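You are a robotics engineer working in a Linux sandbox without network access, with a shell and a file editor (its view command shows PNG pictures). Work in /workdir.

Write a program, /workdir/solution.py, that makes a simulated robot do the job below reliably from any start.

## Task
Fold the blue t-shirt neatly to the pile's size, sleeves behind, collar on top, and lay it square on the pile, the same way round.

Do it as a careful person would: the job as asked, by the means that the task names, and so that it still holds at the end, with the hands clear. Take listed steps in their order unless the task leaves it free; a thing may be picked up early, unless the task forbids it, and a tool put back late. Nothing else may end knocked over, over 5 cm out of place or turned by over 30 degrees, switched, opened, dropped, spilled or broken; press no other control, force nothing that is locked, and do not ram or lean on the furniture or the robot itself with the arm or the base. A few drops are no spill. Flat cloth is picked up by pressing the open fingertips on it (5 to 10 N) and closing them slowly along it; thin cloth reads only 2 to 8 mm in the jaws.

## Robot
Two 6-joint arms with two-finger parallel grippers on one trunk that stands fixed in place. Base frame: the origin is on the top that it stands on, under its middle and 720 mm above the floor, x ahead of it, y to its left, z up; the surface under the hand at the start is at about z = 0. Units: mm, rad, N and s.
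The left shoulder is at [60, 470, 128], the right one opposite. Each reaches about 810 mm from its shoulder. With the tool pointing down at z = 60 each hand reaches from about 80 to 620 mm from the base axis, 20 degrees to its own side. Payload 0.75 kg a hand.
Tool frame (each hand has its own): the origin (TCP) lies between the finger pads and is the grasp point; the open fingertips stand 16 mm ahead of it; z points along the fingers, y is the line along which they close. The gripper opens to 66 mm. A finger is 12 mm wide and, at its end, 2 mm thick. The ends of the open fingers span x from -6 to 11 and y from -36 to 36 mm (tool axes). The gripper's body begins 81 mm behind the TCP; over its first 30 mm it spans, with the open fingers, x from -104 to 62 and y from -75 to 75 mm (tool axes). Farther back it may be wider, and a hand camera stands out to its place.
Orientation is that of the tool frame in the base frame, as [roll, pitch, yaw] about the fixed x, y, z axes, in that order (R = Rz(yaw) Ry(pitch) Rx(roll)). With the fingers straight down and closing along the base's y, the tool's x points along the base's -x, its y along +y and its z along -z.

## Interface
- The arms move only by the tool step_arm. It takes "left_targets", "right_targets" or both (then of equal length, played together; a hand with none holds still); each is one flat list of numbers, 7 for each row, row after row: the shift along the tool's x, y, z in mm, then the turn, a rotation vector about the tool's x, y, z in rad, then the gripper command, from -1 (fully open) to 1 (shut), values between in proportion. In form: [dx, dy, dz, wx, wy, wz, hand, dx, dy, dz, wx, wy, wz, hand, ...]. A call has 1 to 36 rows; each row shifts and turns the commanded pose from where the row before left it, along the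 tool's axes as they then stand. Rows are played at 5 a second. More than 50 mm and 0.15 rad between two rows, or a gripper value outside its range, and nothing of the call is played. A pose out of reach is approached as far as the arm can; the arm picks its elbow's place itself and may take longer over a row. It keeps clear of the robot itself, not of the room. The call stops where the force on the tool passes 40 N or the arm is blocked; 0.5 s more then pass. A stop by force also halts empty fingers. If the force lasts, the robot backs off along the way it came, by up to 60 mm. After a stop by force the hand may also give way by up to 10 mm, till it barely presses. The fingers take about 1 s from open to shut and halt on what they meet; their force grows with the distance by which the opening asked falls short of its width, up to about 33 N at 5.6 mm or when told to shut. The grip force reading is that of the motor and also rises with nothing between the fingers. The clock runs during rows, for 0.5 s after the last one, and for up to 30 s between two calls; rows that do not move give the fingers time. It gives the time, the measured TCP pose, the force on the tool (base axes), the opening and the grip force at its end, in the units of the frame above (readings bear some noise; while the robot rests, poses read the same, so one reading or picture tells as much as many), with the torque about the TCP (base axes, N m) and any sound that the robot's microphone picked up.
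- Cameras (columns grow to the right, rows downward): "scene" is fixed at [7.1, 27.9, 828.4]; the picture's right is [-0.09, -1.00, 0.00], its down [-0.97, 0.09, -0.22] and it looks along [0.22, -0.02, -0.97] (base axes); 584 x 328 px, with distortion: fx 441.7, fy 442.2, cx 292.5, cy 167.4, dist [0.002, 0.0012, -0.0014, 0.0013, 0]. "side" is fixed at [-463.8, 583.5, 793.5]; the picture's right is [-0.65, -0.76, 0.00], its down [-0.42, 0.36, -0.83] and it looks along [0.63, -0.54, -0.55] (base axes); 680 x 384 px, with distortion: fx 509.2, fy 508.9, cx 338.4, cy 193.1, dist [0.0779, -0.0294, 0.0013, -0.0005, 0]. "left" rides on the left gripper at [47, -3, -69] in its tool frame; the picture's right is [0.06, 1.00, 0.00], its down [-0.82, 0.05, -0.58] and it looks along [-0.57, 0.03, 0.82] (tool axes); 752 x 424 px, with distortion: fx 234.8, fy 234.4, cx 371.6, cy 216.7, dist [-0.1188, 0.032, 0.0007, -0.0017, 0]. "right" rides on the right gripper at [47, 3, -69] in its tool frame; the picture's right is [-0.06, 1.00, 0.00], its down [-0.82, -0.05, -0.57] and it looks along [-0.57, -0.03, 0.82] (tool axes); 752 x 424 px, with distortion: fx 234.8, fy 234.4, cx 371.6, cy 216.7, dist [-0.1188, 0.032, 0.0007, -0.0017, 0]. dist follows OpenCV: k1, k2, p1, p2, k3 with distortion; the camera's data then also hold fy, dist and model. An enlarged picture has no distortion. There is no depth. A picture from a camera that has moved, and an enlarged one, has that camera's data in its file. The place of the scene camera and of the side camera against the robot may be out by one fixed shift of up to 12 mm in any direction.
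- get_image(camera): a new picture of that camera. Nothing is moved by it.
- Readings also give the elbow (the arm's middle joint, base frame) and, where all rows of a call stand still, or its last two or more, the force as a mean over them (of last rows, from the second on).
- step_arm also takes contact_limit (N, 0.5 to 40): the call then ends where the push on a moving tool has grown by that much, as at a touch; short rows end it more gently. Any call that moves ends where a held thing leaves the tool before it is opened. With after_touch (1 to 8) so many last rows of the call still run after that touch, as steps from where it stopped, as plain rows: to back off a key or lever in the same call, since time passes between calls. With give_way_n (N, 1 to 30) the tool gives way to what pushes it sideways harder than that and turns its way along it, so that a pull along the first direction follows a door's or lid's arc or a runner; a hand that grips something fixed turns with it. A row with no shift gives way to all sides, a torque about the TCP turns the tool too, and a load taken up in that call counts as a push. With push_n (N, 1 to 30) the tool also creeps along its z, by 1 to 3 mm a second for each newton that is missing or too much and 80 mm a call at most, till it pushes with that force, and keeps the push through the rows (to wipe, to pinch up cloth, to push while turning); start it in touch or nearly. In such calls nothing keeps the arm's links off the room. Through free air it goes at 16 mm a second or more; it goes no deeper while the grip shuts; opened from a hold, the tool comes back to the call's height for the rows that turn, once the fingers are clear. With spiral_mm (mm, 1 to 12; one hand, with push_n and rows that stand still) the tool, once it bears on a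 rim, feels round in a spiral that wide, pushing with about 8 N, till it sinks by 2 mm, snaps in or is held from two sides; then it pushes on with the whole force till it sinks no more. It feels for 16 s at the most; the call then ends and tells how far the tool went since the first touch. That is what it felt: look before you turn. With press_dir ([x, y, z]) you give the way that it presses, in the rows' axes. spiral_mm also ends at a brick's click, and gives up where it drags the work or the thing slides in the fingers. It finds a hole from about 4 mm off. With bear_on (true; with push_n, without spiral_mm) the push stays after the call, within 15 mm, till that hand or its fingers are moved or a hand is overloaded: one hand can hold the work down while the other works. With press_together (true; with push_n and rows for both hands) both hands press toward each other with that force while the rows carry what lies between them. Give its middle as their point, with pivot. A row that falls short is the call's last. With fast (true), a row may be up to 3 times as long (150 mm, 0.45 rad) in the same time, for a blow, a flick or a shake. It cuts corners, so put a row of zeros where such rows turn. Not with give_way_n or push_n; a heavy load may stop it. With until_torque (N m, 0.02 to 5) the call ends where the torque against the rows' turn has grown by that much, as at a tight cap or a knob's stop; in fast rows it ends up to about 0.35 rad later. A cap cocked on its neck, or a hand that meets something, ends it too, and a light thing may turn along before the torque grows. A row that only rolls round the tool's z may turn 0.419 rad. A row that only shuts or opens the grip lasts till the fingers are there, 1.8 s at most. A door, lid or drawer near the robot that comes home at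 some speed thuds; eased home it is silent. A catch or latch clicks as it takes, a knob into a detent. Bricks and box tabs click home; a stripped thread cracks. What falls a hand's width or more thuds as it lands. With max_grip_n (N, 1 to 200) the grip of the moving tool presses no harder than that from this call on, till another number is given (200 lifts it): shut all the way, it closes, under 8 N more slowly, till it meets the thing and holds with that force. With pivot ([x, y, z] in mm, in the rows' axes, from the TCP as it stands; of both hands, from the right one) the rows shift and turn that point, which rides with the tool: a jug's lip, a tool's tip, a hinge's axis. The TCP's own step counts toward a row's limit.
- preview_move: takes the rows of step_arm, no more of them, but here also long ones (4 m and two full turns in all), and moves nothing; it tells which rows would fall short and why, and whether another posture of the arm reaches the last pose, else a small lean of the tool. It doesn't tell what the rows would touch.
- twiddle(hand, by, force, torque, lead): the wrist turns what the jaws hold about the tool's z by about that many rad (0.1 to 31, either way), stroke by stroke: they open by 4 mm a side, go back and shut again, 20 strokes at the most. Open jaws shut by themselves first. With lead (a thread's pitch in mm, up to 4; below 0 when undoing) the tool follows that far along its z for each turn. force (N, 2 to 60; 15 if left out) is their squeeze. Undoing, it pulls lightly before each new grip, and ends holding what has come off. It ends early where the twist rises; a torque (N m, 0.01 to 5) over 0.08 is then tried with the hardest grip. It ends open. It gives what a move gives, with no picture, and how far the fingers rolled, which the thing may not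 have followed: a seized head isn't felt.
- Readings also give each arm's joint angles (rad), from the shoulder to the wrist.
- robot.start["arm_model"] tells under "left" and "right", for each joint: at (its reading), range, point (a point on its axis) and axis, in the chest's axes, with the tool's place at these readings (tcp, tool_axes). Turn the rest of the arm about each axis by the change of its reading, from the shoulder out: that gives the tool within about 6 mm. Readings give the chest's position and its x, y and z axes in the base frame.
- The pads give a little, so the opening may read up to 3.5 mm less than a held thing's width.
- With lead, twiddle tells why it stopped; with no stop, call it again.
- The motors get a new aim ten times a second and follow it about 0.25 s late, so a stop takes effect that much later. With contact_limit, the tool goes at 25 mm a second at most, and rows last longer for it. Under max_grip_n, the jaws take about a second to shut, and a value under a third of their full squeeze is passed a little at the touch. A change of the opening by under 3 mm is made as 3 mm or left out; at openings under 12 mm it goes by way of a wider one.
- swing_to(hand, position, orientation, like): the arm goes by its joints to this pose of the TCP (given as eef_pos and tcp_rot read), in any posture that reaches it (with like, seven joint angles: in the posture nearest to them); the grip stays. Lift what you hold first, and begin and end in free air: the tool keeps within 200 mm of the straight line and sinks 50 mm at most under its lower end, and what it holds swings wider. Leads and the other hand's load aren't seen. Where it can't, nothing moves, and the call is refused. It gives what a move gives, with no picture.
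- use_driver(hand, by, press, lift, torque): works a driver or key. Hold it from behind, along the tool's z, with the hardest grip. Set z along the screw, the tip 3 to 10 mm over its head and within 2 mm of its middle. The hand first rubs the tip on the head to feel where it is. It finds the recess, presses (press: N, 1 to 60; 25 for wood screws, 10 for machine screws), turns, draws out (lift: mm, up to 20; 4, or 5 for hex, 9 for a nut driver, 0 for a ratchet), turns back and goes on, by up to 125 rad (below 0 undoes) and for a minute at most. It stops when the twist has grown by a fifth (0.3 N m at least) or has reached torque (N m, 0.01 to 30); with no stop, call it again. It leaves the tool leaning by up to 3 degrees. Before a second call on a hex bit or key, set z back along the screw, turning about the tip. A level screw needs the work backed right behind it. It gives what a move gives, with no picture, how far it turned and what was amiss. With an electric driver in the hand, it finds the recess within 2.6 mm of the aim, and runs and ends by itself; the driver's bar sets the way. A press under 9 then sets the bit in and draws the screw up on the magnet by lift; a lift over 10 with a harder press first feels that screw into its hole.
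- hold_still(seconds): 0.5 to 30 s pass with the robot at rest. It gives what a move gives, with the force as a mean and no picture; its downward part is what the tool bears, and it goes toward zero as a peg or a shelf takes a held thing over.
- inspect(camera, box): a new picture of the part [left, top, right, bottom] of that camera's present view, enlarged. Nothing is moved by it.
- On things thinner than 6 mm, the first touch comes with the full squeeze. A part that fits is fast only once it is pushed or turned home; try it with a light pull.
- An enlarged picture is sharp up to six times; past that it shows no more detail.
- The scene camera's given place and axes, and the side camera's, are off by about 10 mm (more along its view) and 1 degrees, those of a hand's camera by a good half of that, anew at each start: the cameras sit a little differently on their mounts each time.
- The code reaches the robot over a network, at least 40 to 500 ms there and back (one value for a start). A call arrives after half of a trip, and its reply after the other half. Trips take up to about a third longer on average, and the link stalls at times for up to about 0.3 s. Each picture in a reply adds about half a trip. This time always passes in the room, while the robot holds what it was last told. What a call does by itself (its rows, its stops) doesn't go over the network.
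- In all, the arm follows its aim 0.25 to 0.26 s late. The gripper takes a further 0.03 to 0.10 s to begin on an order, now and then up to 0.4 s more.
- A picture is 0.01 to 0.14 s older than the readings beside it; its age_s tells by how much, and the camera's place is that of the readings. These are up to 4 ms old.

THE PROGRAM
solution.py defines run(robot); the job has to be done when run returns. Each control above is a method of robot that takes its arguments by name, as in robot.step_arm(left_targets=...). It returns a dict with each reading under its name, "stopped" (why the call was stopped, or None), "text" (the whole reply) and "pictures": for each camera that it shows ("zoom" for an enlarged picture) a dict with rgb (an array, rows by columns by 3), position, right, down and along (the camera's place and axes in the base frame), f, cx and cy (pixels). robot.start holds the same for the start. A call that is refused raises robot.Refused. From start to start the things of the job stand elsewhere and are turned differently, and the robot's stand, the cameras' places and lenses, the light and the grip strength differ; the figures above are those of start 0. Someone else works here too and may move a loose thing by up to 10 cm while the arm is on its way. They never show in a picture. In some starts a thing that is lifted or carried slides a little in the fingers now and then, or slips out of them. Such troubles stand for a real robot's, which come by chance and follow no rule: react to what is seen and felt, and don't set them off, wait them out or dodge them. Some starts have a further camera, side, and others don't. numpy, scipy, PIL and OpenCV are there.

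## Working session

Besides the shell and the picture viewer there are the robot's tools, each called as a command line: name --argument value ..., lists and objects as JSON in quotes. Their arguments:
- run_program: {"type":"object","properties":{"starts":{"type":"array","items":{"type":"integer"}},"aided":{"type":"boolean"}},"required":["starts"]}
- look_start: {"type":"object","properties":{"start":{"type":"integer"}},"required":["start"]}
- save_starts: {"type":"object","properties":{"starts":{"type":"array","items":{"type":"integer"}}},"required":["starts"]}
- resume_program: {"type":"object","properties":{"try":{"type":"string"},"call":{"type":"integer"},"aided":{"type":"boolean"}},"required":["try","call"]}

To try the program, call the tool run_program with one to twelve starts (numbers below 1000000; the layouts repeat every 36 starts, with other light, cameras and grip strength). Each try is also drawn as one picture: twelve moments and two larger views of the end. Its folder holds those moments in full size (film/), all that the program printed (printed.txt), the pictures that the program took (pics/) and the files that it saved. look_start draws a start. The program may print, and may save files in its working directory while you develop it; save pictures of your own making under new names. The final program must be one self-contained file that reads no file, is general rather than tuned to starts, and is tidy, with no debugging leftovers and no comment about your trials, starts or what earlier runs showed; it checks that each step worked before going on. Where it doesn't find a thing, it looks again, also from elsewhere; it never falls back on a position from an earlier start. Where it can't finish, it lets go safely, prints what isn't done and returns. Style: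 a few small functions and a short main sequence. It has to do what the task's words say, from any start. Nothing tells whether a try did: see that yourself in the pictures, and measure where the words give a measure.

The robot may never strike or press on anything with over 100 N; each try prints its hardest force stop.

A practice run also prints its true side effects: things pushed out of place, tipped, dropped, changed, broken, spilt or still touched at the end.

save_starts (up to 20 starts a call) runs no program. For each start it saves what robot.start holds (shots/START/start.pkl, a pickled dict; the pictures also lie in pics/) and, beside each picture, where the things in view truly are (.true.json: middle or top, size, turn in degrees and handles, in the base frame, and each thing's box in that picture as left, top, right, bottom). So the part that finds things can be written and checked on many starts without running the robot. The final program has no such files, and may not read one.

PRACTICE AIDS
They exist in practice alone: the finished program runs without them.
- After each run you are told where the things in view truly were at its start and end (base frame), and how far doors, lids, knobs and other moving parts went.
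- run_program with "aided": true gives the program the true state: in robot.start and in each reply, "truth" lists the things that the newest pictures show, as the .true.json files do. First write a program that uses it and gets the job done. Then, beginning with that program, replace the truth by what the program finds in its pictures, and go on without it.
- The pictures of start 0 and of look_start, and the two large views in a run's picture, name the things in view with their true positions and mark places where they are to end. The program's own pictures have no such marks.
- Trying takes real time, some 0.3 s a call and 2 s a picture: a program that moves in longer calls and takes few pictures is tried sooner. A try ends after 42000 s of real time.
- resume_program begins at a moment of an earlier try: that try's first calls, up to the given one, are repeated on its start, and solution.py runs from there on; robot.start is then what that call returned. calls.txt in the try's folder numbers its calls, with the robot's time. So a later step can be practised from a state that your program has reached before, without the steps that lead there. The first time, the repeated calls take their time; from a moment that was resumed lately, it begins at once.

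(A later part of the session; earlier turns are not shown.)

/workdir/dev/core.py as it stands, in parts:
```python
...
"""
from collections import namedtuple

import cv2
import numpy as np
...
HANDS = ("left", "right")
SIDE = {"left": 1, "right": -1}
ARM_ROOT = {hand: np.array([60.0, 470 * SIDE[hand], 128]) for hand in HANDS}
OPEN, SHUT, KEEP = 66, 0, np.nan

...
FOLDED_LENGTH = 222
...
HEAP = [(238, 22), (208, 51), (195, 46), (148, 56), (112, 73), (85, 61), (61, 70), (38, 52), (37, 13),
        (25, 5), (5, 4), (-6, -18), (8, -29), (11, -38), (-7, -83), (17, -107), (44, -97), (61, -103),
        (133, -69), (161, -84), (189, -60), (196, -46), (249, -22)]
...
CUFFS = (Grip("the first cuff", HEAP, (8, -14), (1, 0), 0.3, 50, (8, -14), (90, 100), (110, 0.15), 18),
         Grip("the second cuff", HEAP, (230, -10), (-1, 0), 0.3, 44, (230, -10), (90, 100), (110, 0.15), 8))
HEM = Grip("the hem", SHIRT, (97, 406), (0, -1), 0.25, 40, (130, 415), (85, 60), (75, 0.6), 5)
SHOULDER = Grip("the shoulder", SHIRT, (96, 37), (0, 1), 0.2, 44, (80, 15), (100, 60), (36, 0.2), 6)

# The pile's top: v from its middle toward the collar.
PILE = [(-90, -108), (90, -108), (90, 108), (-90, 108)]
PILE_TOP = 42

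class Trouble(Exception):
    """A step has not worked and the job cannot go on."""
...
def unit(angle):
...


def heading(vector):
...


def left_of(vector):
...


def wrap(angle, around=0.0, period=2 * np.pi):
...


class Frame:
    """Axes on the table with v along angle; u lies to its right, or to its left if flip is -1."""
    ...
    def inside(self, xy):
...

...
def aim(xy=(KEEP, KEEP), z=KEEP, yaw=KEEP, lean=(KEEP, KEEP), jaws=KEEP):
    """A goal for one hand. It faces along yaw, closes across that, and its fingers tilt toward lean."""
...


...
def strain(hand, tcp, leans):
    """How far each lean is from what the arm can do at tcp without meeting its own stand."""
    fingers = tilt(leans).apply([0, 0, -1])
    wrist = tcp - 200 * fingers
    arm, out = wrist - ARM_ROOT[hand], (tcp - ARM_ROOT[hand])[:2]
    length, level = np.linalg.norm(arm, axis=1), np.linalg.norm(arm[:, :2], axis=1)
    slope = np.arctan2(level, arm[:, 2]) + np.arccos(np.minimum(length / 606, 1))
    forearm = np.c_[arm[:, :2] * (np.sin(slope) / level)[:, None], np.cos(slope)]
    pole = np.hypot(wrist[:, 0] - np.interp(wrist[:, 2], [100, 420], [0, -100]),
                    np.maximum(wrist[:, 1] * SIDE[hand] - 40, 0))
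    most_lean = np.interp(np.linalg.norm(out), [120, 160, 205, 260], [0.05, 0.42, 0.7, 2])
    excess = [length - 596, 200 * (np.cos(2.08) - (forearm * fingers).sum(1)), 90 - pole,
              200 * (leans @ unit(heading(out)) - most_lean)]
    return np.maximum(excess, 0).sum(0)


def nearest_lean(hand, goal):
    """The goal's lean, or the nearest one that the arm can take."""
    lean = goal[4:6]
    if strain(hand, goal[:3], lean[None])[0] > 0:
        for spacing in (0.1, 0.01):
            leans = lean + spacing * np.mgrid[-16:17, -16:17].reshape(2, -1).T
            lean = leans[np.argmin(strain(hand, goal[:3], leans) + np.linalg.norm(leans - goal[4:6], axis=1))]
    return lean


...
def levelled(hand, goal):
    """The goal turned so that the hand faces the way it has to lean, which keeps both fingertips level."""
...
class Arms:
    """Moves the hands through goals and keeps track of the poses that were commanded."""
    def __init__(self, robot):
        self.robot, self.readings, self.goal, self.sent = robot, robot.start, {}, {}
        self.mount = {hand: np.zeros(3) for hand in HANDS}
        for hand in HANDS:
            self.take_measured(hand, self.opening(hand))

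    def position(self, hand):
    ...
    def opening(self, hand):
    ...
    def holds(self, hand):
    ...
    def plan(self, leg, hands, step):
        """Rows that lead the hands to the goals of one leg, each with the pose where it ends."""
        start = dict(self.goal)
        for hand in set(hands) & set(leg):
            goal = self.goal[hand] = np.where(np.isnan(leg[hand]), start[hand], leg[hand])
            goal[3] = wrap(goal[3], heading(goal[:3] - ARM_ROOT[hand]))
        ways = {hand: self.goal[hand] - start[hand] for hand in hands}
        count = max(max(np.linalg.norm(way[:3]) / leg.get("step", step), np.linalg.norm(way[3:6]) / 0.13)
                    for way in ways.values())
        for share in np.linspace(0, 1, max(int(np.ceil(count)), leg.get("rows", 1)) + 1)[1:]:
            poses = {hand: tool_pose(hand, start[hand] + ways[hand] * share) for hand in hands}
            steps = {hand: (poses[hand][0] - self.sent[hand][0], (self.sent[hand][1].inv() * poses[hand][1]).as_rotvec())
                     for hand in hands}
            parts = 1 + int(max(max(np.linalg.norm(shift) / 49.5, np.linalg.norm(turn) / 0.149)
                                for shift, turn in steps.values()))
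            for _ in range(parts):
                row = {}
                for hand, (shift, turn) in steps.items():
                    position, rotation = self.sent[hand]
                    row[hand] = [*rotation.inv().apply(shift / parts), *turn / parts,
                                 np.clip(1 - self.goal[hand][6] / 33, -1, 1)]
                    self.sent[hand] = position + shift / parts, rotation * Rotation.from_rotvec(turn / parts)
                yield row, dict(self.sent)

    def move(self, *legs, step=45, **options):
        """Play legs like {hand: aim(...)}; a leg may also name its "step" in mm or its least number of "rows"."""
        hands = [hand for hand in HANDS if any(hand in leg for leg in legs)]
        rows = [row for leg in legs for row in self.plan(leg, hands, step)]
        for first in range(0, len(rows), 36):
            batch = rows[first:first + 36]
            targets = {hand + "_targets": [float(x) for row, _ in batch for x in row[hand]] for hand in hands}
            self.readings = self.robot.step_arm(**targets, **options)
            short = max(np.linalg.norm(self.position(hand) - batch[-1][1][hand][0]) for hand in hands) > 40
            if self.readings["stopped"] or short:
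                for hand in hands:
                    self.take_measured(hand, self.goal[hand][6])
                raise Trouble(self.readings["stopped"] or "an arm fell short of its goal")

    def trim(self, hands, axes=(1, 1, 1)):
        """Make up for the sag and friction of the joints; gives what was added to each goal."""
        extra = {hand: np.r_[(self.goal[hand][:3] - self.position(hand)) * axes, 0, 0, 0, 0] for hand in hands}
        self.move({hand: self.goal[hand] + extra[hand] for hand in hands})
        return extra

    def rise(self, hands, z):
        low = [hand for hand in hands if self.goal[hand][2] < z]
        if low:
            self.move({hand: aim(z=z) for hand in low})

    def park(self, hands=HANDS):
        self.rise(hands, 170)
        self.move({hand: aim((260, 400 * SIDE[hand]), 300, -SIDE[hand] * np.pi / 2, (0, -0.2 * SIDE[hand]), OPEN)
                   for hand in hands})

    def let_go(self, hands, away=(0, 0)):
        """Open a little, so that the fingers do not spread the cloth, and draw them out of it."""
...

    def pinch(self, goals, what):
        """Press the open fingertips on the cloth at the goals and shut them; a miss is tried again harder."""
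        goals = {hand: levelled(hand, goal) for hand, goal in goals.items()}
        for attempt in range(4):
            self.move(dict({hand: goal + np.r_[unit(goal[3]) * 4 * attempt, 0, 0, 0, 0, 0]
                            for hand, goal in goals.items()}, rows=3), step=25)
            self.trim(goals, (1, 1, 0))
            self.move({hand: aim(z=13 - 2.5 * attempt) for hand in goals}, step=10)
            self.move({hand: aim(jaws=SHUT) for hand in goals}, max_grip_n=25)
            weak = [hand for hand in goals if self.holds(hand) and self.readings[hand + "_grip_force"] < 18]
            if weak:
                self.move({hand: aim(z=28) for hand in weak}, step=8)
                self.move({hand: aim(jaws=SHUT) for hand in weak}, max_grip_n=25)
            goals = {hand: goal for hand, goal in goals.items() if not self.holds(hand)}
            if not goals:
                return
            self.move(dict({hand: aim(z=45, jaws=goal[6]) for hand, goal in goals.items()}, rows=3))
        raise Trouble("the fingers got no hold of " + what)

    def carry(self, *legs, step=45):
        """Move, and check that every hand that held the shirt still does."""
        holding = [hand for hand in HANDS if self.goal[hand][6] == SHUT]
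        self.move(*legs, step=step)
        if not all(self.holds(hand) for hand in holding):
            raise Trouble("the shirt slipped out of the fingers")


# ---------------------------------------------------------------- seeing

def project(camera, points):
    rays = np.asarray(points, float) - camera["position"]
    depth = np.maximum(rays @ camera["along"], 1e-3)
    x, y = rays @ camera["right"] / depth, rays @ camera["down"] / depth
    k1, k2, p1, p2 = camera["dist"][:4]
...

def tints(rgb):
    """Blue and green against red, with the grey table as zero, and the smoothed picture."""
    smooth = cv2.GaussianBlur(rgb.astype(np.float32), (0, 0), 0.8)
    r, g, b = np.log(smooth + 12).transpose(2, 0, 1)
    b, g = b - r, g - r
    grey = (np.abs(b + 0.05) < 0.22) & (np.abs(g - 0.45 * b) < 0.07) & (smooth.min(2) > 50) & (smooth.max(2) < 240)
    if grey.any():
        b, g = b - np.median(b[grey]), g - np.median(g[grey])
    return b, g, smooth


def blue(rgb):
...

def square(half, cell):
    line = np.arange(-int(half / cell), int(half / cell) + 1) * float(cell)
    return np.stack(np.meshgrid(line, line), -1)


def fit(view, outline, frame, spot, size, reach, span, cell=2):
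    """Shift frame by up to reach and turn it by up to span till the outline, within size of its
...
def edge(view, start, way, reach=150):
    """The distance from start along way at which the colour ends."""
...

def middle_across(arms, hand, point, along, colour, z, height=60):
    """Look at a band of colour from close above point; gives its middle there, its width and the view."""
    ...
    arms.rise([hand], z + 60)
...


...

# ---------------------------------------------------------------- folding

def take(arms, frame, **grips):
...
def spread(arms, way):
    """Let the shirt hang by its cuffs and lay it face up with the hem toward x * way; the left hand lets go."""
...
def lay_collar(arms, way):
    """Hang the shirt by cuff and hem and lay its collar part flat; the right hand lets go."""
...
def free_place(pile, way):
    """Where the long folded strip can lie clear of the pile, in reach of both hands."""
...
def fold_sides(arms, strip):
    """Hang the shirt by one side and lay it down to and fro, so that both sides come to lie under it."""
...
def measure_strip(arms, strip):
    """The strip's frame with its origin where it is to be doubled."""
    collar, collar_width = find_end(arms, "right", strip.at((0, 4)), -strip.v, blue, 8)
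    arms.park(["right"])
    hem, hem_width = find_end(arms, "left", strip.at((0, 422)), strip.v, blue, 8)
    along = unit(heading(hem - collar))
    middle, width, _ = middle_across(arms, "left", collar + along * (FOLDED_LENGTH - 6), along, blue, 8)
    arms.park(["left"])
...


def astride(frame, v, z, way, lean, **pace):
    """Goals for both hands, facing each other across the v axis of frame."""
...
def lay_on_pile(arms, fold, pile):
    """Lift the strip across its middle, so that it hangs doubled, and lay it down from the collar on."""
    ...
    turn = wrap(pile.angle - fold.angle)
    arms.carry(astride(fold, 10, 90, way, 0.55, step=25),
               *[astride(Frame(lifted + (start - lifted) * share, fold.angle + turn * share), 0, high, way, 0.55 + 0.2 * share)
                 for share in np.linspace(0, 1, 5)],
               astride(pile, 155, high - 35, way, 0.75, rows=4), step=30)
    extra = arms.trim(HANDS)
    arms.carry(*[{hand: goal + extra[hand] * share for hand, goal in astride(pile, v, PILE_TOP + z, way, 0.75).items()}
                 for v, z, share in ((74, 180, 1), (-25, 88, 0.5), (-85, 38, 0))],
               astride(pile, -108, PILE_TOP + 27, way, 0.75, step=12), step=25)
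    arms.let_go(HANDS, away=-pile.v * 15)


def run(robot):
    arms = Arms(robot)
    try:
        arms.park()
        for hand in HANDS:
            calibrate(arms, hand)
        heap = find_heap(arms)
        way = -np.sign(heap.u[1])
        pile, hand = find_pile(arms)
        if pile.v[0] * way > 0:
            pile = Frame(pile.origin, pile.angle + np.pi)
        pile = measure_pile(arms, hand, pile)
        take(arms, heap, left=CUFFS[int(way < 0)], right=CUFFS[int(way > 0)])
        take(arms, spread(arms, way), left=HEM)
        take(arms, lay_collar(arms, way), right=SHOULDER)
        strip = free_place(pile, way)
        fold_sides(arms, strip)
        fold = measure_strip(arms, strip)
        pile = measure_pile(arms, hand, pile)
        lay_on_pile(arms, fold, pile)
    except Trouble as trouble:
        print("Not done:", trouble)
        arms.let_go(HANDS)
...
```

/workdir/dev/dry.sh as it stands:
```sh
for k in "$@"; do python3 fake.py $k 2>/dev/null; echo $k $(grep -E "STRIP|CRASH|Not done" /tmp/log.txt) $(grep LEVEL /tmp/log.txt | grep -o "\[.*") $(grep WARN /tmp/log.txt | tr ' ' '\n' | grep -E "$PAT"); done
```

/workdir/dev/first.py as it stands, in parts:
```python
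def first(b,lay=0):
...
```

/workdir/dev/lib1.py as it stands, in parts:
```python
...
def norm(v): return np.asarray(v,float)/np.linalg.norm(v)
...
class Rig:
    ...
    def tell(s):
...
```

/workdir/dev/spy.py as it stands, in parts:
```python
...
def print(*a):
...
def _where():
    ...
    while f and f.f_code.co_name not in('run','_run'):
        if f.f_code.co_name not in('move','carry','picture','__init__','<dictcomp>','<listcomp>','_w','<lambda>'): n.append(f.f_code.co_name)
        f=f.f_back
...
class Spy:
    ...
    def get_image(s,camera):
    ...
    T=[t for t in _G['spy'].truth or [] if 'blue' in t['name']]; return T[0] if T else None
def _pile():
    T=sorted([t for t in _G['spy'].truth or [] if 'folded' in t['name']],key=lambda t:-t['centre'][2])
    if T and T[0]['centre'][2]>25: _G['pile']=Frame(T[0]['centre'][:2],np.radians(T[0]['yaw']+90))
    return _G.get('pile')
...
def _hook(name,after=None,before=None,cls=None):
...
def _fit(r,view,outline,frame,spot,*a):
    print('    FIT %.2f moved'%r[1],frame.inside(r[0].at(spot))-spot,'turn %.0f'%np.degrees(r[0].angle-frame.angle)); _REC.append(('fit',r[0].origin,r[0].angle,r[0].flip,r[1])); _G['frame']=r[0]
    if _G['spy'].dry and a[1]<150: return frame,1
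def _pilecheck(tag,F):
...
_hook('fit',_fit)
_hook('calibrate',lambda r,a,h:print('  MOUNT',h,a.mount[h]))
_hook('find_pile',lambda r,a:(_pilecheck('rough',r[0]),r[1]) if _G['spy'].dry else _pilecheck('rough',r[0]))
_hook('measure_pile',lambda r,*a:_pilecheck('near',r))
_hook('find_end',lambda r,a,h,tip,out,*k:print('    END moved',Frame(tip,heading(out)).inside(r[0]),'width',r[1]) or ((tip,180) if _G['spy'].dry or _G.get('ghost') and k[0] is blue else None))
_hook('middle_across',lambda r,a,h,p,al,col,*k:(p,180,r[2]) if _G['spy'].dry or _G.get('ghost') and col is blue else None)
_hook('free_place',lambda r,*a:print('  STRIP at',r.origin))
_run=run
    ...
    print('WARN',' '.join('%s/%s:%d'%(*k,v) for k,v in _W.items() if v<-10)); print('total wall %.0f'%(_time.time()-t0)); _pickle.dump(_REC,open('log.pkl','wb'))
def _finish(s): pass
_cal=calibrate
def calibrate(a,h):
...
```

```bash
cd /workdir/dev; f(){ awk '/^[0-9]+ /{printf "%s ",$6; next}{print}' $1 | sed 's/rot \[[^]]*\]//; s/tilt.*F/F/' | cut -c1-330; }; f ../runs/017_start18/log.txt | tail -n +5 | head -90
```

```text
     r cmd [ 290. -480.   30.] off [1.1 1.1 4.1]  F [1.2, -0.2, 4.7] w 44.0 gf 0
     r cmd [ 290. -480.  100.] off [-2.  1. -6.]  F [0.1, 0.2, -7.2] w 44.0 gf 0
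     r cmd [ 290. -480.   28.] off [2.3 0.6 3.6]  F [1.6, -0.6, 5.5] w 44.0 gf 0
PUSH 4
     r cmd [ 290. -480.   28.] off [ 2.5  0.7 -3.8]  F [0.9, 0.7, 5.1] w 44.0 gf 0
     r cmd [ 290. -480.  100.] off [ -2.6   1.6 -12.5]  F [0.3, 0.5, -5.8] w 44.0 gf 0
     r cmd [ 290. -480.   28.] off [ 3.1  0.5 -3.9]  F [1.1, 0.9, 4.7] w 44.0 gf 0
PUSH+SHUT 4
     r cmd [ 290. -480.   28.] off [ 2.5  0.8 -9.6]  F [3.3, 0.1, 3.9] w 0.0 gf 18

     r cmd [ 290. -480.   28.] off [ 2.3  0.8 -9.8]  F [3.5, 0.6, 2.9] w 0.0 gf 18
     r cmd [ 290. -480.  100.] off [ -3.2   1.8 -16.8]  F [-0.1, 0.4, -5.9] w 0.0 gf 18
     r cmd [ 290. -480.   28.] off [ 2.9  1.1 -8.6]  F [0.2, 0.6, 8.9] w 44.5 gf 0
PUSH 8
     r cmd [ 290. -480.   28.] off [ 2.9  1.1 -8.7]  F [2.0, 1.6, 7.8] w 44.2 gf 0
     r cmd [ 290. -480.  100.] off [ -2.7   0.6 -16.9]  F [-0.5, 0.3, -6.7] w 44.5 gf 0
     r cmd [ 290. -480.   28.] off [ 2.4  0.  -8.6]  F [1.0, -0.9, 7.2] w 44.5 gf 0
PUSH+SHUT 8
     r cmd [ 290. -480.   28.] off [  1.9   1.  -10.1]  F [-2.3, -0.6, 15.4] w 0.0 gf 17

     r cmd [ 290. -480.   28.] off [  1.9   1.  -10.1]  F [-2.5, -0.1, 16.3] w 0.0 gf 17
     r cmd [ 290. -480.  100.] off [ -3.6   1.6 -18.8]  F [0.2, -0.2, -7.1] w 0.0 gf 16
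AT (350, -330)
     r cmd [ 350. -330.   30.] off [ 2.1 -0.4 -9.1]  F [2.3, 1.3, 5.5] w 44.2 gf 0
     r cmd [ 350. -330.  100.] off [ -3.2  -1.4 -19.9]  F [1.3, -1.2, -8.3] w 44.2 gf 0
     r cmd [ 350. -330.   28.] off [ 1.7 -0.5 -7.9]  F [-7.4, -1.8, 20.5] w 44.2 gf 0
PUSH 4
     r cmd [ 350. -330.   28.] off [ 1.  -1.  -7.7]  F [-9.2, -3.0, 19.5] w 44.2 gf 0
     r cmd [ 350. -330.  100.] off [ -3.3  -1.2 -20. ]  F [-0.6, -0.6, -6.8] w 44.2 gf 0
     r cmd [ 350. -330.   28.] off [ 1.9 -0.2 -8. ]  F [-4.8, -0.8, 18.3] w 44.2 gf 0
PUSH+SHUT 4
     r cmd [ 350. -330.   28.] off [ 2.6 -5.3 -8.9]  F [1.4, -3.2, -1.7] w 0.0 gf 16

     r cmd [ 350. -330.   28.] off [ 2.2 -4.6 -9. ]  F [1.6, -3.5, -1.5] w 0.0 gf 16
     r cmd [ 350. -330.  100.] off [ -4.2  -2.4 -16.5]  F [0.7, -0.9, -7.3] w 0.0 gf 16
     r cmd [ 350. -330.   28.] off [ 2.  -0.3 -7. ]  F [2.0, 1.5, 5.1] w 44.2 gf 0
PUSH 8
     r cmd [ 350. -330.   28.] off [ 1.5 -0.4 -7.8]  F [-2.6, -1.7, 11.3] w 44.5 gf 1
     r cmd [ 350. -330.  100.] off [ -3.4  -1.2 -17.2]  F [-0.1, -0.9, -8.1] w 44.2 gf 0
     r cmd [ 350. -330.   28.] off [ 2.2  0.7 -7.2]  F [0.9, 0.8, 6.0] w 44.2 gf 0
PUSH+SHUT 8
     r cmd [ 350. -330.   28.] off [ 3.5 -5.  -9. ]  F [-4.2, -6.5, 13.0] w 0.0 gf 18

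     r cmd [ 350. -330.   28.] off [ 3.5 -5.  -9. ]  F [-4.8, -6.2, 13.4] w 0.0 gf 18
     r cmd [ 350. -330.  100.] off [ -3.8  -2.4 -19.7]  F [0.8, -1.2, -8.3] w 0.0 gf 18
AT (370, 50)
     r cmd [370.  50.  30.] off [  0.7   0.4 -11.6]  F [0.7, 1.6, 4.7] w 44.0 gf 0
     r cmd [370.  50. 100.] off [ -2.   -3.4 -36.1]  F [0.2, 1.0, -7.5] w 44.0 gf 0
     r cmd [370.  50.  28.] off [ 1.1  1.  -9.7]  F [0.7, 2.4, 6.0] w 44.0 gf 0
PUSH 4
     r cmd [370.  50.  28.] off [ 1.3  1.3 -9.8]  F [0.7, -0.1, 7.5] w 44.0 gf 0
     r cmd [370.  50. 100.] off [ -1.9  -3.4 -33.8]  F [1.1, 0.4, -6.9] w 44.0 gf 0
     r cmd [370.  50.  28.] off [ 1.4  0.9 -9.6]  F [0.4, 0.4, 6.1] w 44.0 gf 0
PUSH+SHUT 4
     r cmd [370.  50.  28.] off [  9.6  -4.7 -11.1]  F [2.5, -2.1, 8.1] w 0.0 gf 15

     r cmd [370.  50.  28.] off [  9.6  -4.7 -11.2]  F [2.0, -1.2, 8.2] w 0.0 gf 15
     r cmd [370.  50. 100.] off [ -1.4  -4.  -35.4]  F [-0.4, -0.3, -7.0] w 0.0 gf 15
     r cmd [370.  50.  28.] off [ 1.   1.2 -9.6]  F [-0.9, -0.9, 11.4] w 43.5 gf 0
PUSH 8
     r cmd [370.  50.  28.] off [ 1.5  1.9 -9.6]  F [-2.0, -1.8, 11.2] w 43.5 gf 0
     r cmd [370.  50. 100.] off [ -1.5  -2.3 -38.5]  F [-0.2, 0.7, -7.4] w 43.5 gf 0
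     r cmd [370.  50.  28.] off [ 1.5  1.9 -9.5]  F [0.0, 0.1, 12.7] w 43.5 gf 0
PUSH+SHUT 8
     r cmd [370.  50.  28.] off [ 19.1  -9.  -11.2]  F [2.3, -0.8, 11.1] w 0.0 gf 17

     r cmd [370.  50.  28.] off [ 19.1  -9.  -11.2]  F [2.4, -1.8, 8.6] w 0.0 gf 18
     r cmd [370.  50. 100.] off [ -3.7  -2.7 -39.7]  F [-0.9, -0.9, -7.2] w 0.0 gf 19
SHORT
     r cmd [ 300. -400.  300.] off [ -0.4   2.9 -22.8]  F [-0.1, 1.6, -6.7] w 44.2 gf 0
     r cmd [ 300. -400.  320.] off [ -2.3   1.7 -19.4]  F [-7.5, -1.5, -8.2] w 44.2 gf 0
     r cmd [ 300. -400.  300.] off [  0.1   2.1 -17.4]  F [8.6, 2.9, 7.0] w 44.2 gf 0
     r cmd [ 300. -400.  300.] off [ -0.8   0.5 109.4]  F [-7.7, -1.8, -12.8] w 33.2 gf 0
clock: 83.5
left_eef_pos: [259.8, 399.8, 300.2]
left_tcp_rot: [3.14, 0.201, 1.576]
left_force: [1.5, 0.4, 0.3]
left_moment: [0.03, -0.01, -0.01]
left_gripper_width: 66.0
left_grip_force: 0.0
left_joint angles: [0.152, -0.49, 0.0, 1.808, 0.201, 1.787, -1.367]
left_elbow: [-28.1, 484.2, 421.0]
right_e
     r cmd [ 300. -400.  300.] off [  0.7   0.7 -50.2]  F [9.3, 1.9, 5.6] w 33.2 gf 0
clock: 85.1
left_eef_pos: [259.8, 399.8, 300.2]
left_tcp_rot: [3.14, 0.201, 1.576]
left_force: [1.4, -0.8, 0.3]
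left_moment: [-0.02, 0.03, 0.0]
left_gripper_width: 66.0
```

```bash
cd /workdir/dev
python3 - <<'E'
s=open('core.py').read()
def rep(a,b):
    global s
    assert s.count(a)==1,(s.count(a),a); s=s.replace(a,b)
def between(a,b,new):
    global s
    i=s.index(a); j=s.index(b,i) if b else len(s); s=s[:i]+new+s[j:]
rep("from collections import namedtuple\n","from collections import namedtuple\nfrom contextlib import suppress\n")
between("# The pile's top:","PILE_TOP = 42",'''# The pile's top, with v from its middle toward the collar; its print is a hole in the outline.
HALF_PILE = [(0, 99), (25, 100), (45, 107), (58, 97), (86, 88), (85, 0), (81, -98), (72, -106), (0, -108),
             (0, -67), (21, -58), (30, -37), (21, -16), (0, -7)]
PILE = HALF_PILE + [(-u, v) for u, v in HALF_PILE[::-1]]
''')
between("    slope = np.arctan2(level","def nearest_lean",'''    slope, bend = np.arctan2(level, arm[:, 2]), np.arccos(np.minimum(length / 606, 1))
    forearm = np.c_[arm[:, :2] * (np.sin(slope + bend) / level)[:, None], np.cos(slope + bend)]
    pole = np.hypot(wrist[:, 0] - np.interp(wrist[:, 2], [100, 420], [0, -100]),
                    np.maximum(wrist[:, 1] * SIDE[hand] - 40, 0))
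    most_lean = np.interp(np.linalg.norm(out), [120, 160, 205, 260], [0.05, 0.42, 0.7, 2])
    excess = [length - 596, 300 * (slope - bend - 1.39), 200 * (np.cos(2.08) - (forearm * fingers).sum(1)), 90 - pole,
              200 * (leans @ unit(heading(out)) - most_lean)]
    return np.maximum(excess, 0).sum(0)


''')
rep("self.mount = {hand: np.zeros(3) for hand in HANDS}","self.mounts = {hand: [] for hand in HANDS}")
rep('''            goal[3] = wrap(goal[3], heading(goal[:3] - ARM_ROOT[hand]))
''','''            out = goal[:2] - ARM_ROOT[hand][:2]
            goal[:2] -= out * max(0, 1 - REACH / np.linalg.norm(out))
            goal[3] = wrap(goal[3], heading(out))
''')
rep("OPEN, SHUT, KEEP","REACH = 778\nOPEN, SHUT, KEEP")
rep("for hand in hands) > 40","for hand in hands) > 55")
between("    def trim(self","    def rise",'''    def miss(self, hand, goal):
        """What sag and friction have left of the way to a goal, in a form that can be added to goals."""
        return np.r_[goal[:3] - self.position(hand), 0, 0, 0, 0]

''')
rep("aim((260, 400 * SIDE[hand]), 300, -SIDE[hand] * np.pi / 2, (0, -0.2 * SIDE[hand]), OPEN)","aim((215, 370 * SIDE[hand]), 320, -SIDE[hand] * np.pi / 2, (0, -0.22 * SIDE[hand]), OPEN)")
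between("    def pinch(self","    def carry",'''    def press_and_shut(self, hands, force):
        """Press the open fingertips down and shut them; the command is left as deep as the hand crept."""
        down = np.mean([self.rotation(hand).inv().apply([0, 0, -1]) for hand in hands], 0)
        self.move(dict({hand: aim() for hand in hands}, rows=7), {hand: aim(jaws=SHUT) for hand in hands},
                  push_n=force, press_dir=(down / np.linalg.norm(down)).tolist(), max_grip_n=25)
        for hand in hands:
            self.goal[hand][2] = self.position(hand)[2] - 5
            self.sent[hand] = np.r_[self.sent[hand][0][:2], self.goal[hand][2]], self.sent[hand][1]

    def pinch(self, goals, what):
        """Pinch up the cloth under the goals; a miss is tried again a little farther in and harder."""
        goals = {hand: levelled(hand, goal) for hand, goal in goals.items()}
        for attempt in range(4):
            self.move(dict(goals, rows=3), step=25)
            self.move({hand: aim((goal + self.miss(hand, goal))[:2] + unit(goal[3]) * 4 * attempt)
                       for hand, goal in goals.items()}, {hand: aim(z=21) for hand in goals}, step=10)
            self.press_and_shut(goals, 6 + 2 * attempt)
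            weak = [hand for hand in goals if self.readings[hand + "_grip_force"] < 18]
            if weak:
                self.move({hand: aim(z=32) for hand in weak}, step=8)
                self.move({hand: aim(jaws=SHUT) for hand in weak}, max_grip_n=25)
            goals = {hand: goal for hand, goal in goals.items() if not self.holds(hand)}
            if not goals:
                return
            self.move(dict({hand: aim(z=45, jaws=goal[6]) for hand, goal in goals.items()}, rows=3))
        raise Trouble("the fingers got no hold of " + what)

''')
rep('''            raise Trouble("the shirt slipped out of the fingers")
''','''            raise Trouble("the shirt slipped out of the fingers")

    def carry_exactly(self, *legs, step):
        """Carry leg by leg, adding to each leg what the one before fell short by."""
        extra = {hand: np.zeros(7) for hand in HANDS}
        for leg in legs:
            self.carry(dict(leg, **{hand: leg[hand] + extra[hand] for hand in HANDS}), step=step)
            extra = {hand: self.miss(hand, self.goal[hand]) for hand in HANDS}
''')
between("def tints(rgb)","def square(",'''def blue(view):
    """+1 on the shirt and -1 off it, with the table as the measure of grey."""
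    r, g, b = np.log(view.rgb + 12).transpose(2, 0, 1)
    b, g = b - r, g - r
    grey = (np.abs(b + 0.05) < 0.22) & (np.abs(g - 0.45 * b) < 0.07) & (view.rgb.min(2) > 50) & (view.rgb.max(2) < 240)
    if grey.any():
        b, g = b - np.median(b[grey]), g - np.median(g[grey])
    sure = (b > 0.3) & (g > 0.1) & (b > g)
    washed_out = (b > np.interp(view.rgb[..., 2], [215, 252], [0.3, 0.1])) & (b > g - 0.02) & (g > 0.03)
    count, patches = cv2.connectedComponents((sure | washed_out).astype(np.uint8))
    return np.where(np.bincount(patches[sure], minlength=count) > 40, 1, -1)[patches]


def pale(view):
    """Up to +1 where it is lighter and greener than round about, like the pile's top, and down to -1."""
    r, g, b = cv2.blur(view.rgb, (3, 3)).transpose(2, 0, 1)
    light = np.log((g + 20) / (275 - g)) + (2 * g - r - b) / 50
    around = np.ones([int(56 * view.camera["f"] / (view.camera["position"][2] - view.z)) | 1] * 2)
    high = cv2.dilate(np.where(view.clear, light, -9), around)
    low = cv2.erode(np.where(view.clear, light, 9), around)
    return np.clip(2 * (2 * light - high - low) / (np.abs(high - low) + 0.5), -1, 1)


def mount_error(camera, tips, rotation):
    """How far a hand's camera sits from its given place, judged by where it sees the dark fingertips; [] if unclear."""
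    grey, expected, offsets = np.log(camera["rgb"].mean(2, dtype=np.float32) + 20), project(camera, tips), []
    for side, tip in zip((-1, 1), expected):
        wedge = np.ones((61, 61), np.float32)
        cv2.fillPoly(wedge, [np.array([(0, 0), (60, 30), (60, 70), (18, 70), (-4, 16)]) * (side, 1) + (30, 20)], 0)
        around = cv2.getRectSubPix(grey, (121, 121), (tip[0], tip[1] + 10))
        _, score, _, at = cv2.minMaxLoc(cv2.matchTemplate(around, wedge, cv2.TM_CCOEFF_NORMED))
        if score < 0.72:
            return []
        offsets += [at[0] - 30, at[1] - 30]
    slopes = [(project(camera, tips - axis) - expected).ravel() for axis in rotation.apply(np.eye(3))]
    return [np.linalg.lstsq(np.transpose(slopes), offsets, rcond=None)[0]]


class View:
    """A new picture, read on a level plane: +1 on the colour sought, -1 off it, 0 where it does not tell."""

    def __init__(self, arms, name, colour, z):
        self.camera, self.z = dict(arms.robot.get_image(camera=name)["pictures"][name]), z
        self.rgb = cv2.GaussianBlur(self.camera["rgb"].astype(np.float32), (0, 0), 0.8)
        self.clear = np.ones(self.rgb.shape[:2], np.uint8)
        if name in HANDS:
            self.allow_for_fingers(arms, name)
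        self.evidence = np.float32(colour(self) * self.clear)

    def allow_for_fingers(self, arms, hand):
        rotation, mounts = arms.rotation(hand), arms.mounts[hand]
        tips = arms.position(hand) + rotation.apply([(6, side * arms.opening(hand) / 2, 16) for side in (-1, 1)])
        mounts += mount_error(self.camera, tips, rotation)
        if mounts:
            self.camera["position"] = self.camera["position"] + rotation.apply(np.median(mounts, 0))
        finger = np.array([(-16, -16), (10, -12), (330, 30), (450, 30), (450, 330), (60, 330), (-18, 25)])
        for side, tip in zip((-1, 1), project(self.camera, tips)):
            cv2.fillPoly(self.clear, [np.int32(tip + finger * (side, 1))], 0)

    def __call__(self, xy):
        pixels = project(self.camera, np.concatenate([xy, np.full_like(xy[..., :1], self.z)], -1))
        return cv2.remap(self.evidence, pixels.astype(np.float32), None, cv2.INTER_LINEAR)


''')
between("def middle_across(","# ---------------------------------------------------------------- folding",'''def look_down(arms, hand, point, along, colour, z, height):
    """The view of a point on the level z from a hand that faces along or against the given way."""
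    facing = unit(wrap(heading(along), heading(point - ARM_ROOT[hand][:2]), np.pi))
    arms.rise([hand], z + 75)
    arms.move({hand: aim(point + (32 - 0.21 * height) * facing, max(z + height, arms.goal[hand][2]),
                         heading(facing), (0, 0), OPEN)}, {hand: aim(z=z + height)})
    return View(arms, hand, colour, z)


def middle_across(arms, hand, point, along, height=60):
    """The middle of the folded shirt beside point, its width there and the view."""
    view = look_down(arms, hand, point, along, blue, 8, height)
    left, right = (edge(view, point, side * left_of(along)) for side in (1, -1))
    return point + left_of(along) * (left - right) / 2, left + right, view


def find_end(arms, hand, tip, out):
    """The middle of the folded shirt's end that points along out, and its width there."""
    for height in (140, 75):
        middle, width, view = middle_across(arms, hand, tip - 35 * out, out, height)
        tip = middle + out * (edge(view, middle - 30 * out, out) - 30)
    return tip, width


def find_heap(arms):
    for name in ("scene", *HANDS):
        heap, score = fit(View(arms, name, blue, 12), HEAP, Frame((100, 0), np.pi / 2), (120, -15), (190, 150), 300, np.pi, 4)
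        if score > 0.5:
            return heap
    raise Trouble("the crumpled shirt was not found")


def pile_guesses(arms):
    """Likely places of the pile as the parked hands and the scene camera see them, the best first."""
    fits = [fit(View(arms, name, pale, PILE_TOP), PILE, Frame((200, 230 * side), 0), (0, 0), (170, 190), 140, np.pi, 4)
            for hand, side in SIDE.items() for name in (hand, "scene")]
    return [frame for frame, _ in sorted(fits, key=lambda found: -found[1])]


def find_pile(arms, guesses):
    """Make sure of the pile from straight above, then measure each of its ends from close by."""
    for guess in guesses:
        hand = "left" if guess.origin[1] > 0 else "right"
        view = look_down(arms, hand, guess.origin, guess.origin - ARM_ROOT[hand][:2], pale, PILE_TOP, 240)
        pile, score = fit(view, PILE, guess, (0, 0), (170, 190), 120, np.pi, 4)
        if score > 0.38:
            break
        arms.park([hand])
    else:
        raise Trouble("the pile was not found")
    ends = []
    for spot in ((0, 85), (0, -85)):
        for height, doubt in ((110, (40, 0.1)), (45, (16, 0.1))):
            view = look_down(arms, hand, pile.at(spot), pile.v, pale, PILE_TOP, height)
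            pile, _ = fit(view, PILE, pile, spot, (160, 80), *doubt)
        ends.append(pile.at(spot))
    arms.park([hand])
    return Frame(np.mean(ends, 0), heading(ends[0] - ends[1]))


''')
rep('strip.at((0, 4)), -strip.v, blue, 8)','strip.at((0, 4)), -strip.v)')
rep('strip.at((0, 422)), strip.v, blue, 8)','strip.at((0, 422)), strip.v)')
rep('(FOLDED_LENGTH - 6), along, blue, 8)','(FOLDED_LENGTH - 6), along)')
between("    arms.carry(astride(fold, 10, 90","",'''    arms.carry(astride(fold, 10, 90, way, 0.55, step=25),
               *[astride(Frame(lifted + (start - lifted) * share, fold.angle + turn * share), 0, high, way, 0.55 + 0.2 * share)
                 for share in np.linspace(0, 1, 5)], step=30)
    arms.carry_exactly(*[astride(pile, v, PILE_TOP + z, way, 0.75, rows=3)
                         for v, z in ((150, 225), (135, 212), (74, 180), (-25, 88), (-85, 40), (-108, 27))], step=25)
    arms.let_go(HANDS, away=-pile.v * 15)


def fold_shirt(arms):
    arms.park()
    pile = find_pile(arms, pile_guesses(arms))
    heap = find_heap(arms)
    way = -np.sign(heap.u[1])
    take(arms, heap, left=CUFFS[int(way < 0)], right=CUFFS[int(way > 0)])
    take(arms, spread(arms, way), left=HEM)
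    take(arms, lay_collar(arms, way), right=SHOULDER)
    strip = free_place(pile, way)
    fold_sides(arms, strip)
    fold = measure_strip(arms, strip)
    lay_on_pile(arms, fold, find_pile(arms, [pile]))


def run(robot):
    arms = Arms(robot)
    try:
        fold_shirt(arms)
    except (Trouble, robot.Refused) as trouble:
        print("Not done:", trouble)
        with suppress(Trouble, robot.Refused):
            arms.put_down()
    with suppress(Trouble, robot.Refused):
        arms.park()
''')
rep('''    def press_and_shut''','''    def put_down(self):
        holding = [hand for hand in HANDS if self.goal[hand][6] == SHUT]
        if holding:
            self.move({hand: aim(z=min(self.goal[hand][2], 90)) for hand in holding}, step=30)
            self.let_go(holding)

    def press_and_shut''')
open('core.py','w').write(s)

s=open('spy.py').read()
between("_hook('calibrate'","_hook('free_place'",'''_hook('pile_guesses',lambda r,a:[_pilecheck('guess',g) or g for g in r])
_hook('find_pile',lambda r,a,g:(print('  MOUNT',[(len(m),np.median(m,0)) for m in a.mounts.values() if m]),_pilecheck('near',r))[1])
_hook('find_end',lambda r,a,h,tip,out:print('    END moved',Frame(tip,heading(out)).inside(r[0]),'width',r[1]) or ((tip,180) if _G['spy'].dry or _G.get('ghost') else None))
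_hook('middle_across',lambda r,a,h,p,*k:(p,180,r[2]) if _G['spy'].dry or _G.get('ghost') else None)
''')
between("_cal=calibrate","","")
rep("if _G['spy'].dry and a[1]<150: return frame,1","if outline is PILE and _pile(): print('      vs truth',_pile().inside(r[0].at(spot))-spot,'%.0f'%np.degrees(wrap(r[0].angle-_pile().angle)))\n    if _G['spy'].dry and a[1]<150: return frame,1")
rep("'_w','<lambda>')","'_w','<lambda>','fold_shirt','carry_exactly')")
rep("def _pile():\n","def _pile():\n    if _G['spy'].dry and 'pile' not in _G: _G['pile']=Frame((75,215),np.radians(151))\n")
open('spy.py','w').write(s)
s=open('ghost.py').read()
rep("_hook('measure_pile'","_hook('find_pile'")
between("def _finish","","")
open('ghost.py','w').write(s)
s=open('fake.py').read()
open('fake.py','w').write(s)
E
cat core.py spy.py ghost.py > ../solution.py; PAT="pole|hands|base" bash dry.sh 0 7 20 23 29 33 28; tail -30 /tmp/log.txt | cut -c1-150
```

```text
0 STRIP at [422. -42.1] [0, 0] [0] [0] [0, 0] spread/basel:-42
7 STRIP at [407. -92.1] [0, 0] [0] [0] [0, 0] spread/basel:-42 lay_on_pile.let_go/baser:-18 park.rise/baser:-18 park/baser:-17
20 STRIP at [ 265.8 -259.9] [0, 0] [4] [0] [0, 0] take.home_in/hands:-22 take.pinch/hands:-19 lay_collar/baser:-11 lay_on_pile/hands:-12 lay_on_pile/basel:-36
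23 STRIP at [ 396.5 -127.1] [0, 0] [0] [0] [0, 0] spread/basel:-42 lay_on_pile/baser:-40 lay_on_pile/polel:-53 lay_on_pile.let_go/polel:-53 park.rise/polel:-31 park/polel:-37 park/baser:-35
29 STRIP at [ 265.8 -284.9] [0, 0] [4] [0] [0, 0] take.home_in/hands:-22 take.pinch/hands:-19 lay_collar/baser:-11 lay_on_pile/basel:-39
33 STRIP at [ 265.8 -259.9] [0, 0] [4] [0] [0, 0] take.home_in/polel:-37 take.pinch/polel:-29 spread/polel:-29 take.home_in/hands:-22 take.pinch/hands:-19 lay_collar/baser:-11 lay_on_pile/hands:-12 lay_on_pile/basel:-38 lay_on_pile/poler:-31 lay_on_pile.let_go/poler:-10
28 STRIP at [ 265.8 -304.9] [0, 0] [4] [0] [0, 0] take.home_in/hands:-22 take.pinch/hands:-19 lay_collar/baser:-11 lay_on_pile/basel:-18
    r cmd [106. 270. 289.] off [-0. -0.  0.] rot [0. 0. 0.] tilt 74 cross 10 F [0.7, 0.4, -0.6] w 3.0 gf 25
89 lay_on_pile wall 0 clock 102.9 
    l cmd [163. 381. 267.] off [ 0.  0. -0.] rot [-0. -0. -0.] tilt 43 cross -0 F [-1.3, 1.4, -1.3] w 3.0 gf 25
    r cmd [111. 268. 267.] off [-0. -0.  0.] rot [0. 0. 0.] tilt 69 cross 9 F [0.7, 0.4, -0.6] w 3.0 gf 25
90 lay_on_pile wall 0 clock 104.0 
    l cmd [177. 374. 254.] off [ 0.  0. -0.] rot [-0. -0. -0.] tilt 43 cross 0 F [-1.3, 1.4, -1.3] w 3.0 gf 25
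    r cmd [124. 262. 254.] off [-0. -0.  0.] rot [0. 0. 0.] tilt 66 cross 8 F [0.7, 0.4, -0.6] w 3.0 gf 25
91 lay_on_pile wall 0 clock 105.1 
    l cmd [232. 348. 222.] off [ 0.  0. -0.] rot [-0. -0. -0.] tilt 43 cross 0 F [-1.3, 1.4, -1.3] w 3.0 gf 25
    r cmd [180. 236. 222.] off [-0. -0.  0.] rot [0. 0. 0.] tilt 54 cross 4 F [0.7, 0.4, -0.6] w 3.0 gf 25
92 lay_on_pile wall 0 clock 106.8 
    l cmd [322. 307. 130.] off [ 0.  0. -0.] rot [-0. -0. -0.] tilt 43 cross 0 F [-1.3, 1.4, -1.3] w 3.0 gf 25
    r cmd [269. 194. 130.] off [-0. -0.  0.] rot [0. 0. 0.] tilt 43 cross 0 F [0.7, 0.4, -0.6] w 3.0 gf 25
93 lay_on_pile wall 0 clock 108.1 
    l cmd [376. 281.  82.] off [ 0. -0. -0.] rot [-0. -0. -0.] tilt 43 cross 0 F [-1.3, 1.4, -1.3] w 3.0 gf 25
    r cmd [324. 169.  82.] off [-0.  0.  0.] rot [0. 0. 0.] tilt 43 cross 0 F [0.7, 0.4, -0.6] w 3.0 gf 25
94 lay_on_pile wall 0 clock 109.2 
    l cmd [397. 272.  69.] off [ 0. -0. -0.] rot [-0. -0. -0.] tilt 43 cross 0 F [-1.3, 1.4, -1.3] w 3.0 gf 25
    r cmd [345. 159.  69.] off [-0.  0.  0.] rot [0. 0. 0.] tilt 43 cross 0 F [0.7, 0.4, -0.6] w 3.0 gf 25
95 lay_on_pile.let_go wall 0 clock 110.9 
    l cmd [411. 265. 130.] off [0. 0. 0.] rot [-0. -0. -0.] tilt 43 cross 0 F [-1.3, 1.4, -1.3] w 30.0 gf 0
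    r cmd [358. 153. 130.] off [-0.  0.  0.] rot [0. 0. 0.] tilt 43 cross 0 F [0.7, 0.4, -0.6] w 30.0 gf 0
96 park.rise wall 0 clock 111.6 
    l cmd [411. 265. 170.] off [0. 0. 0.] rot [-0. -0. -0.] tilt 43 cross 0 F [-1.3, 1.4, -1.3] w 30.0 gf 0
    r cmd [358. 153. 170.] off [-0. -0.  0.] rot [0. 0. 0.] tilt 43 cross 0 F [0.7, 0.4, -0.6] w 30.0 gf 0
97 park wall 0 clock 114.7 
    l cmd [215. 370. 320.] off [ 0.  0. -0.] rot [-0. -0. -0.] tilt 13 cross 0 F [-1.3, 1.4, -1.3] w 66.0 gf 0
    r cmd [ 215. -370.  320.] off [ 0. -0. -0.] rot [0. 0. 0.] tilt 13 cross 0 F [0.7, 0.4, -0.6] w 66.0 gf 0
WARN take.home_in/hands:-22 take.pinch/hands:-19 lay_collar/baser:-11 lay_on_pile/basel:-18
total wall 3
```

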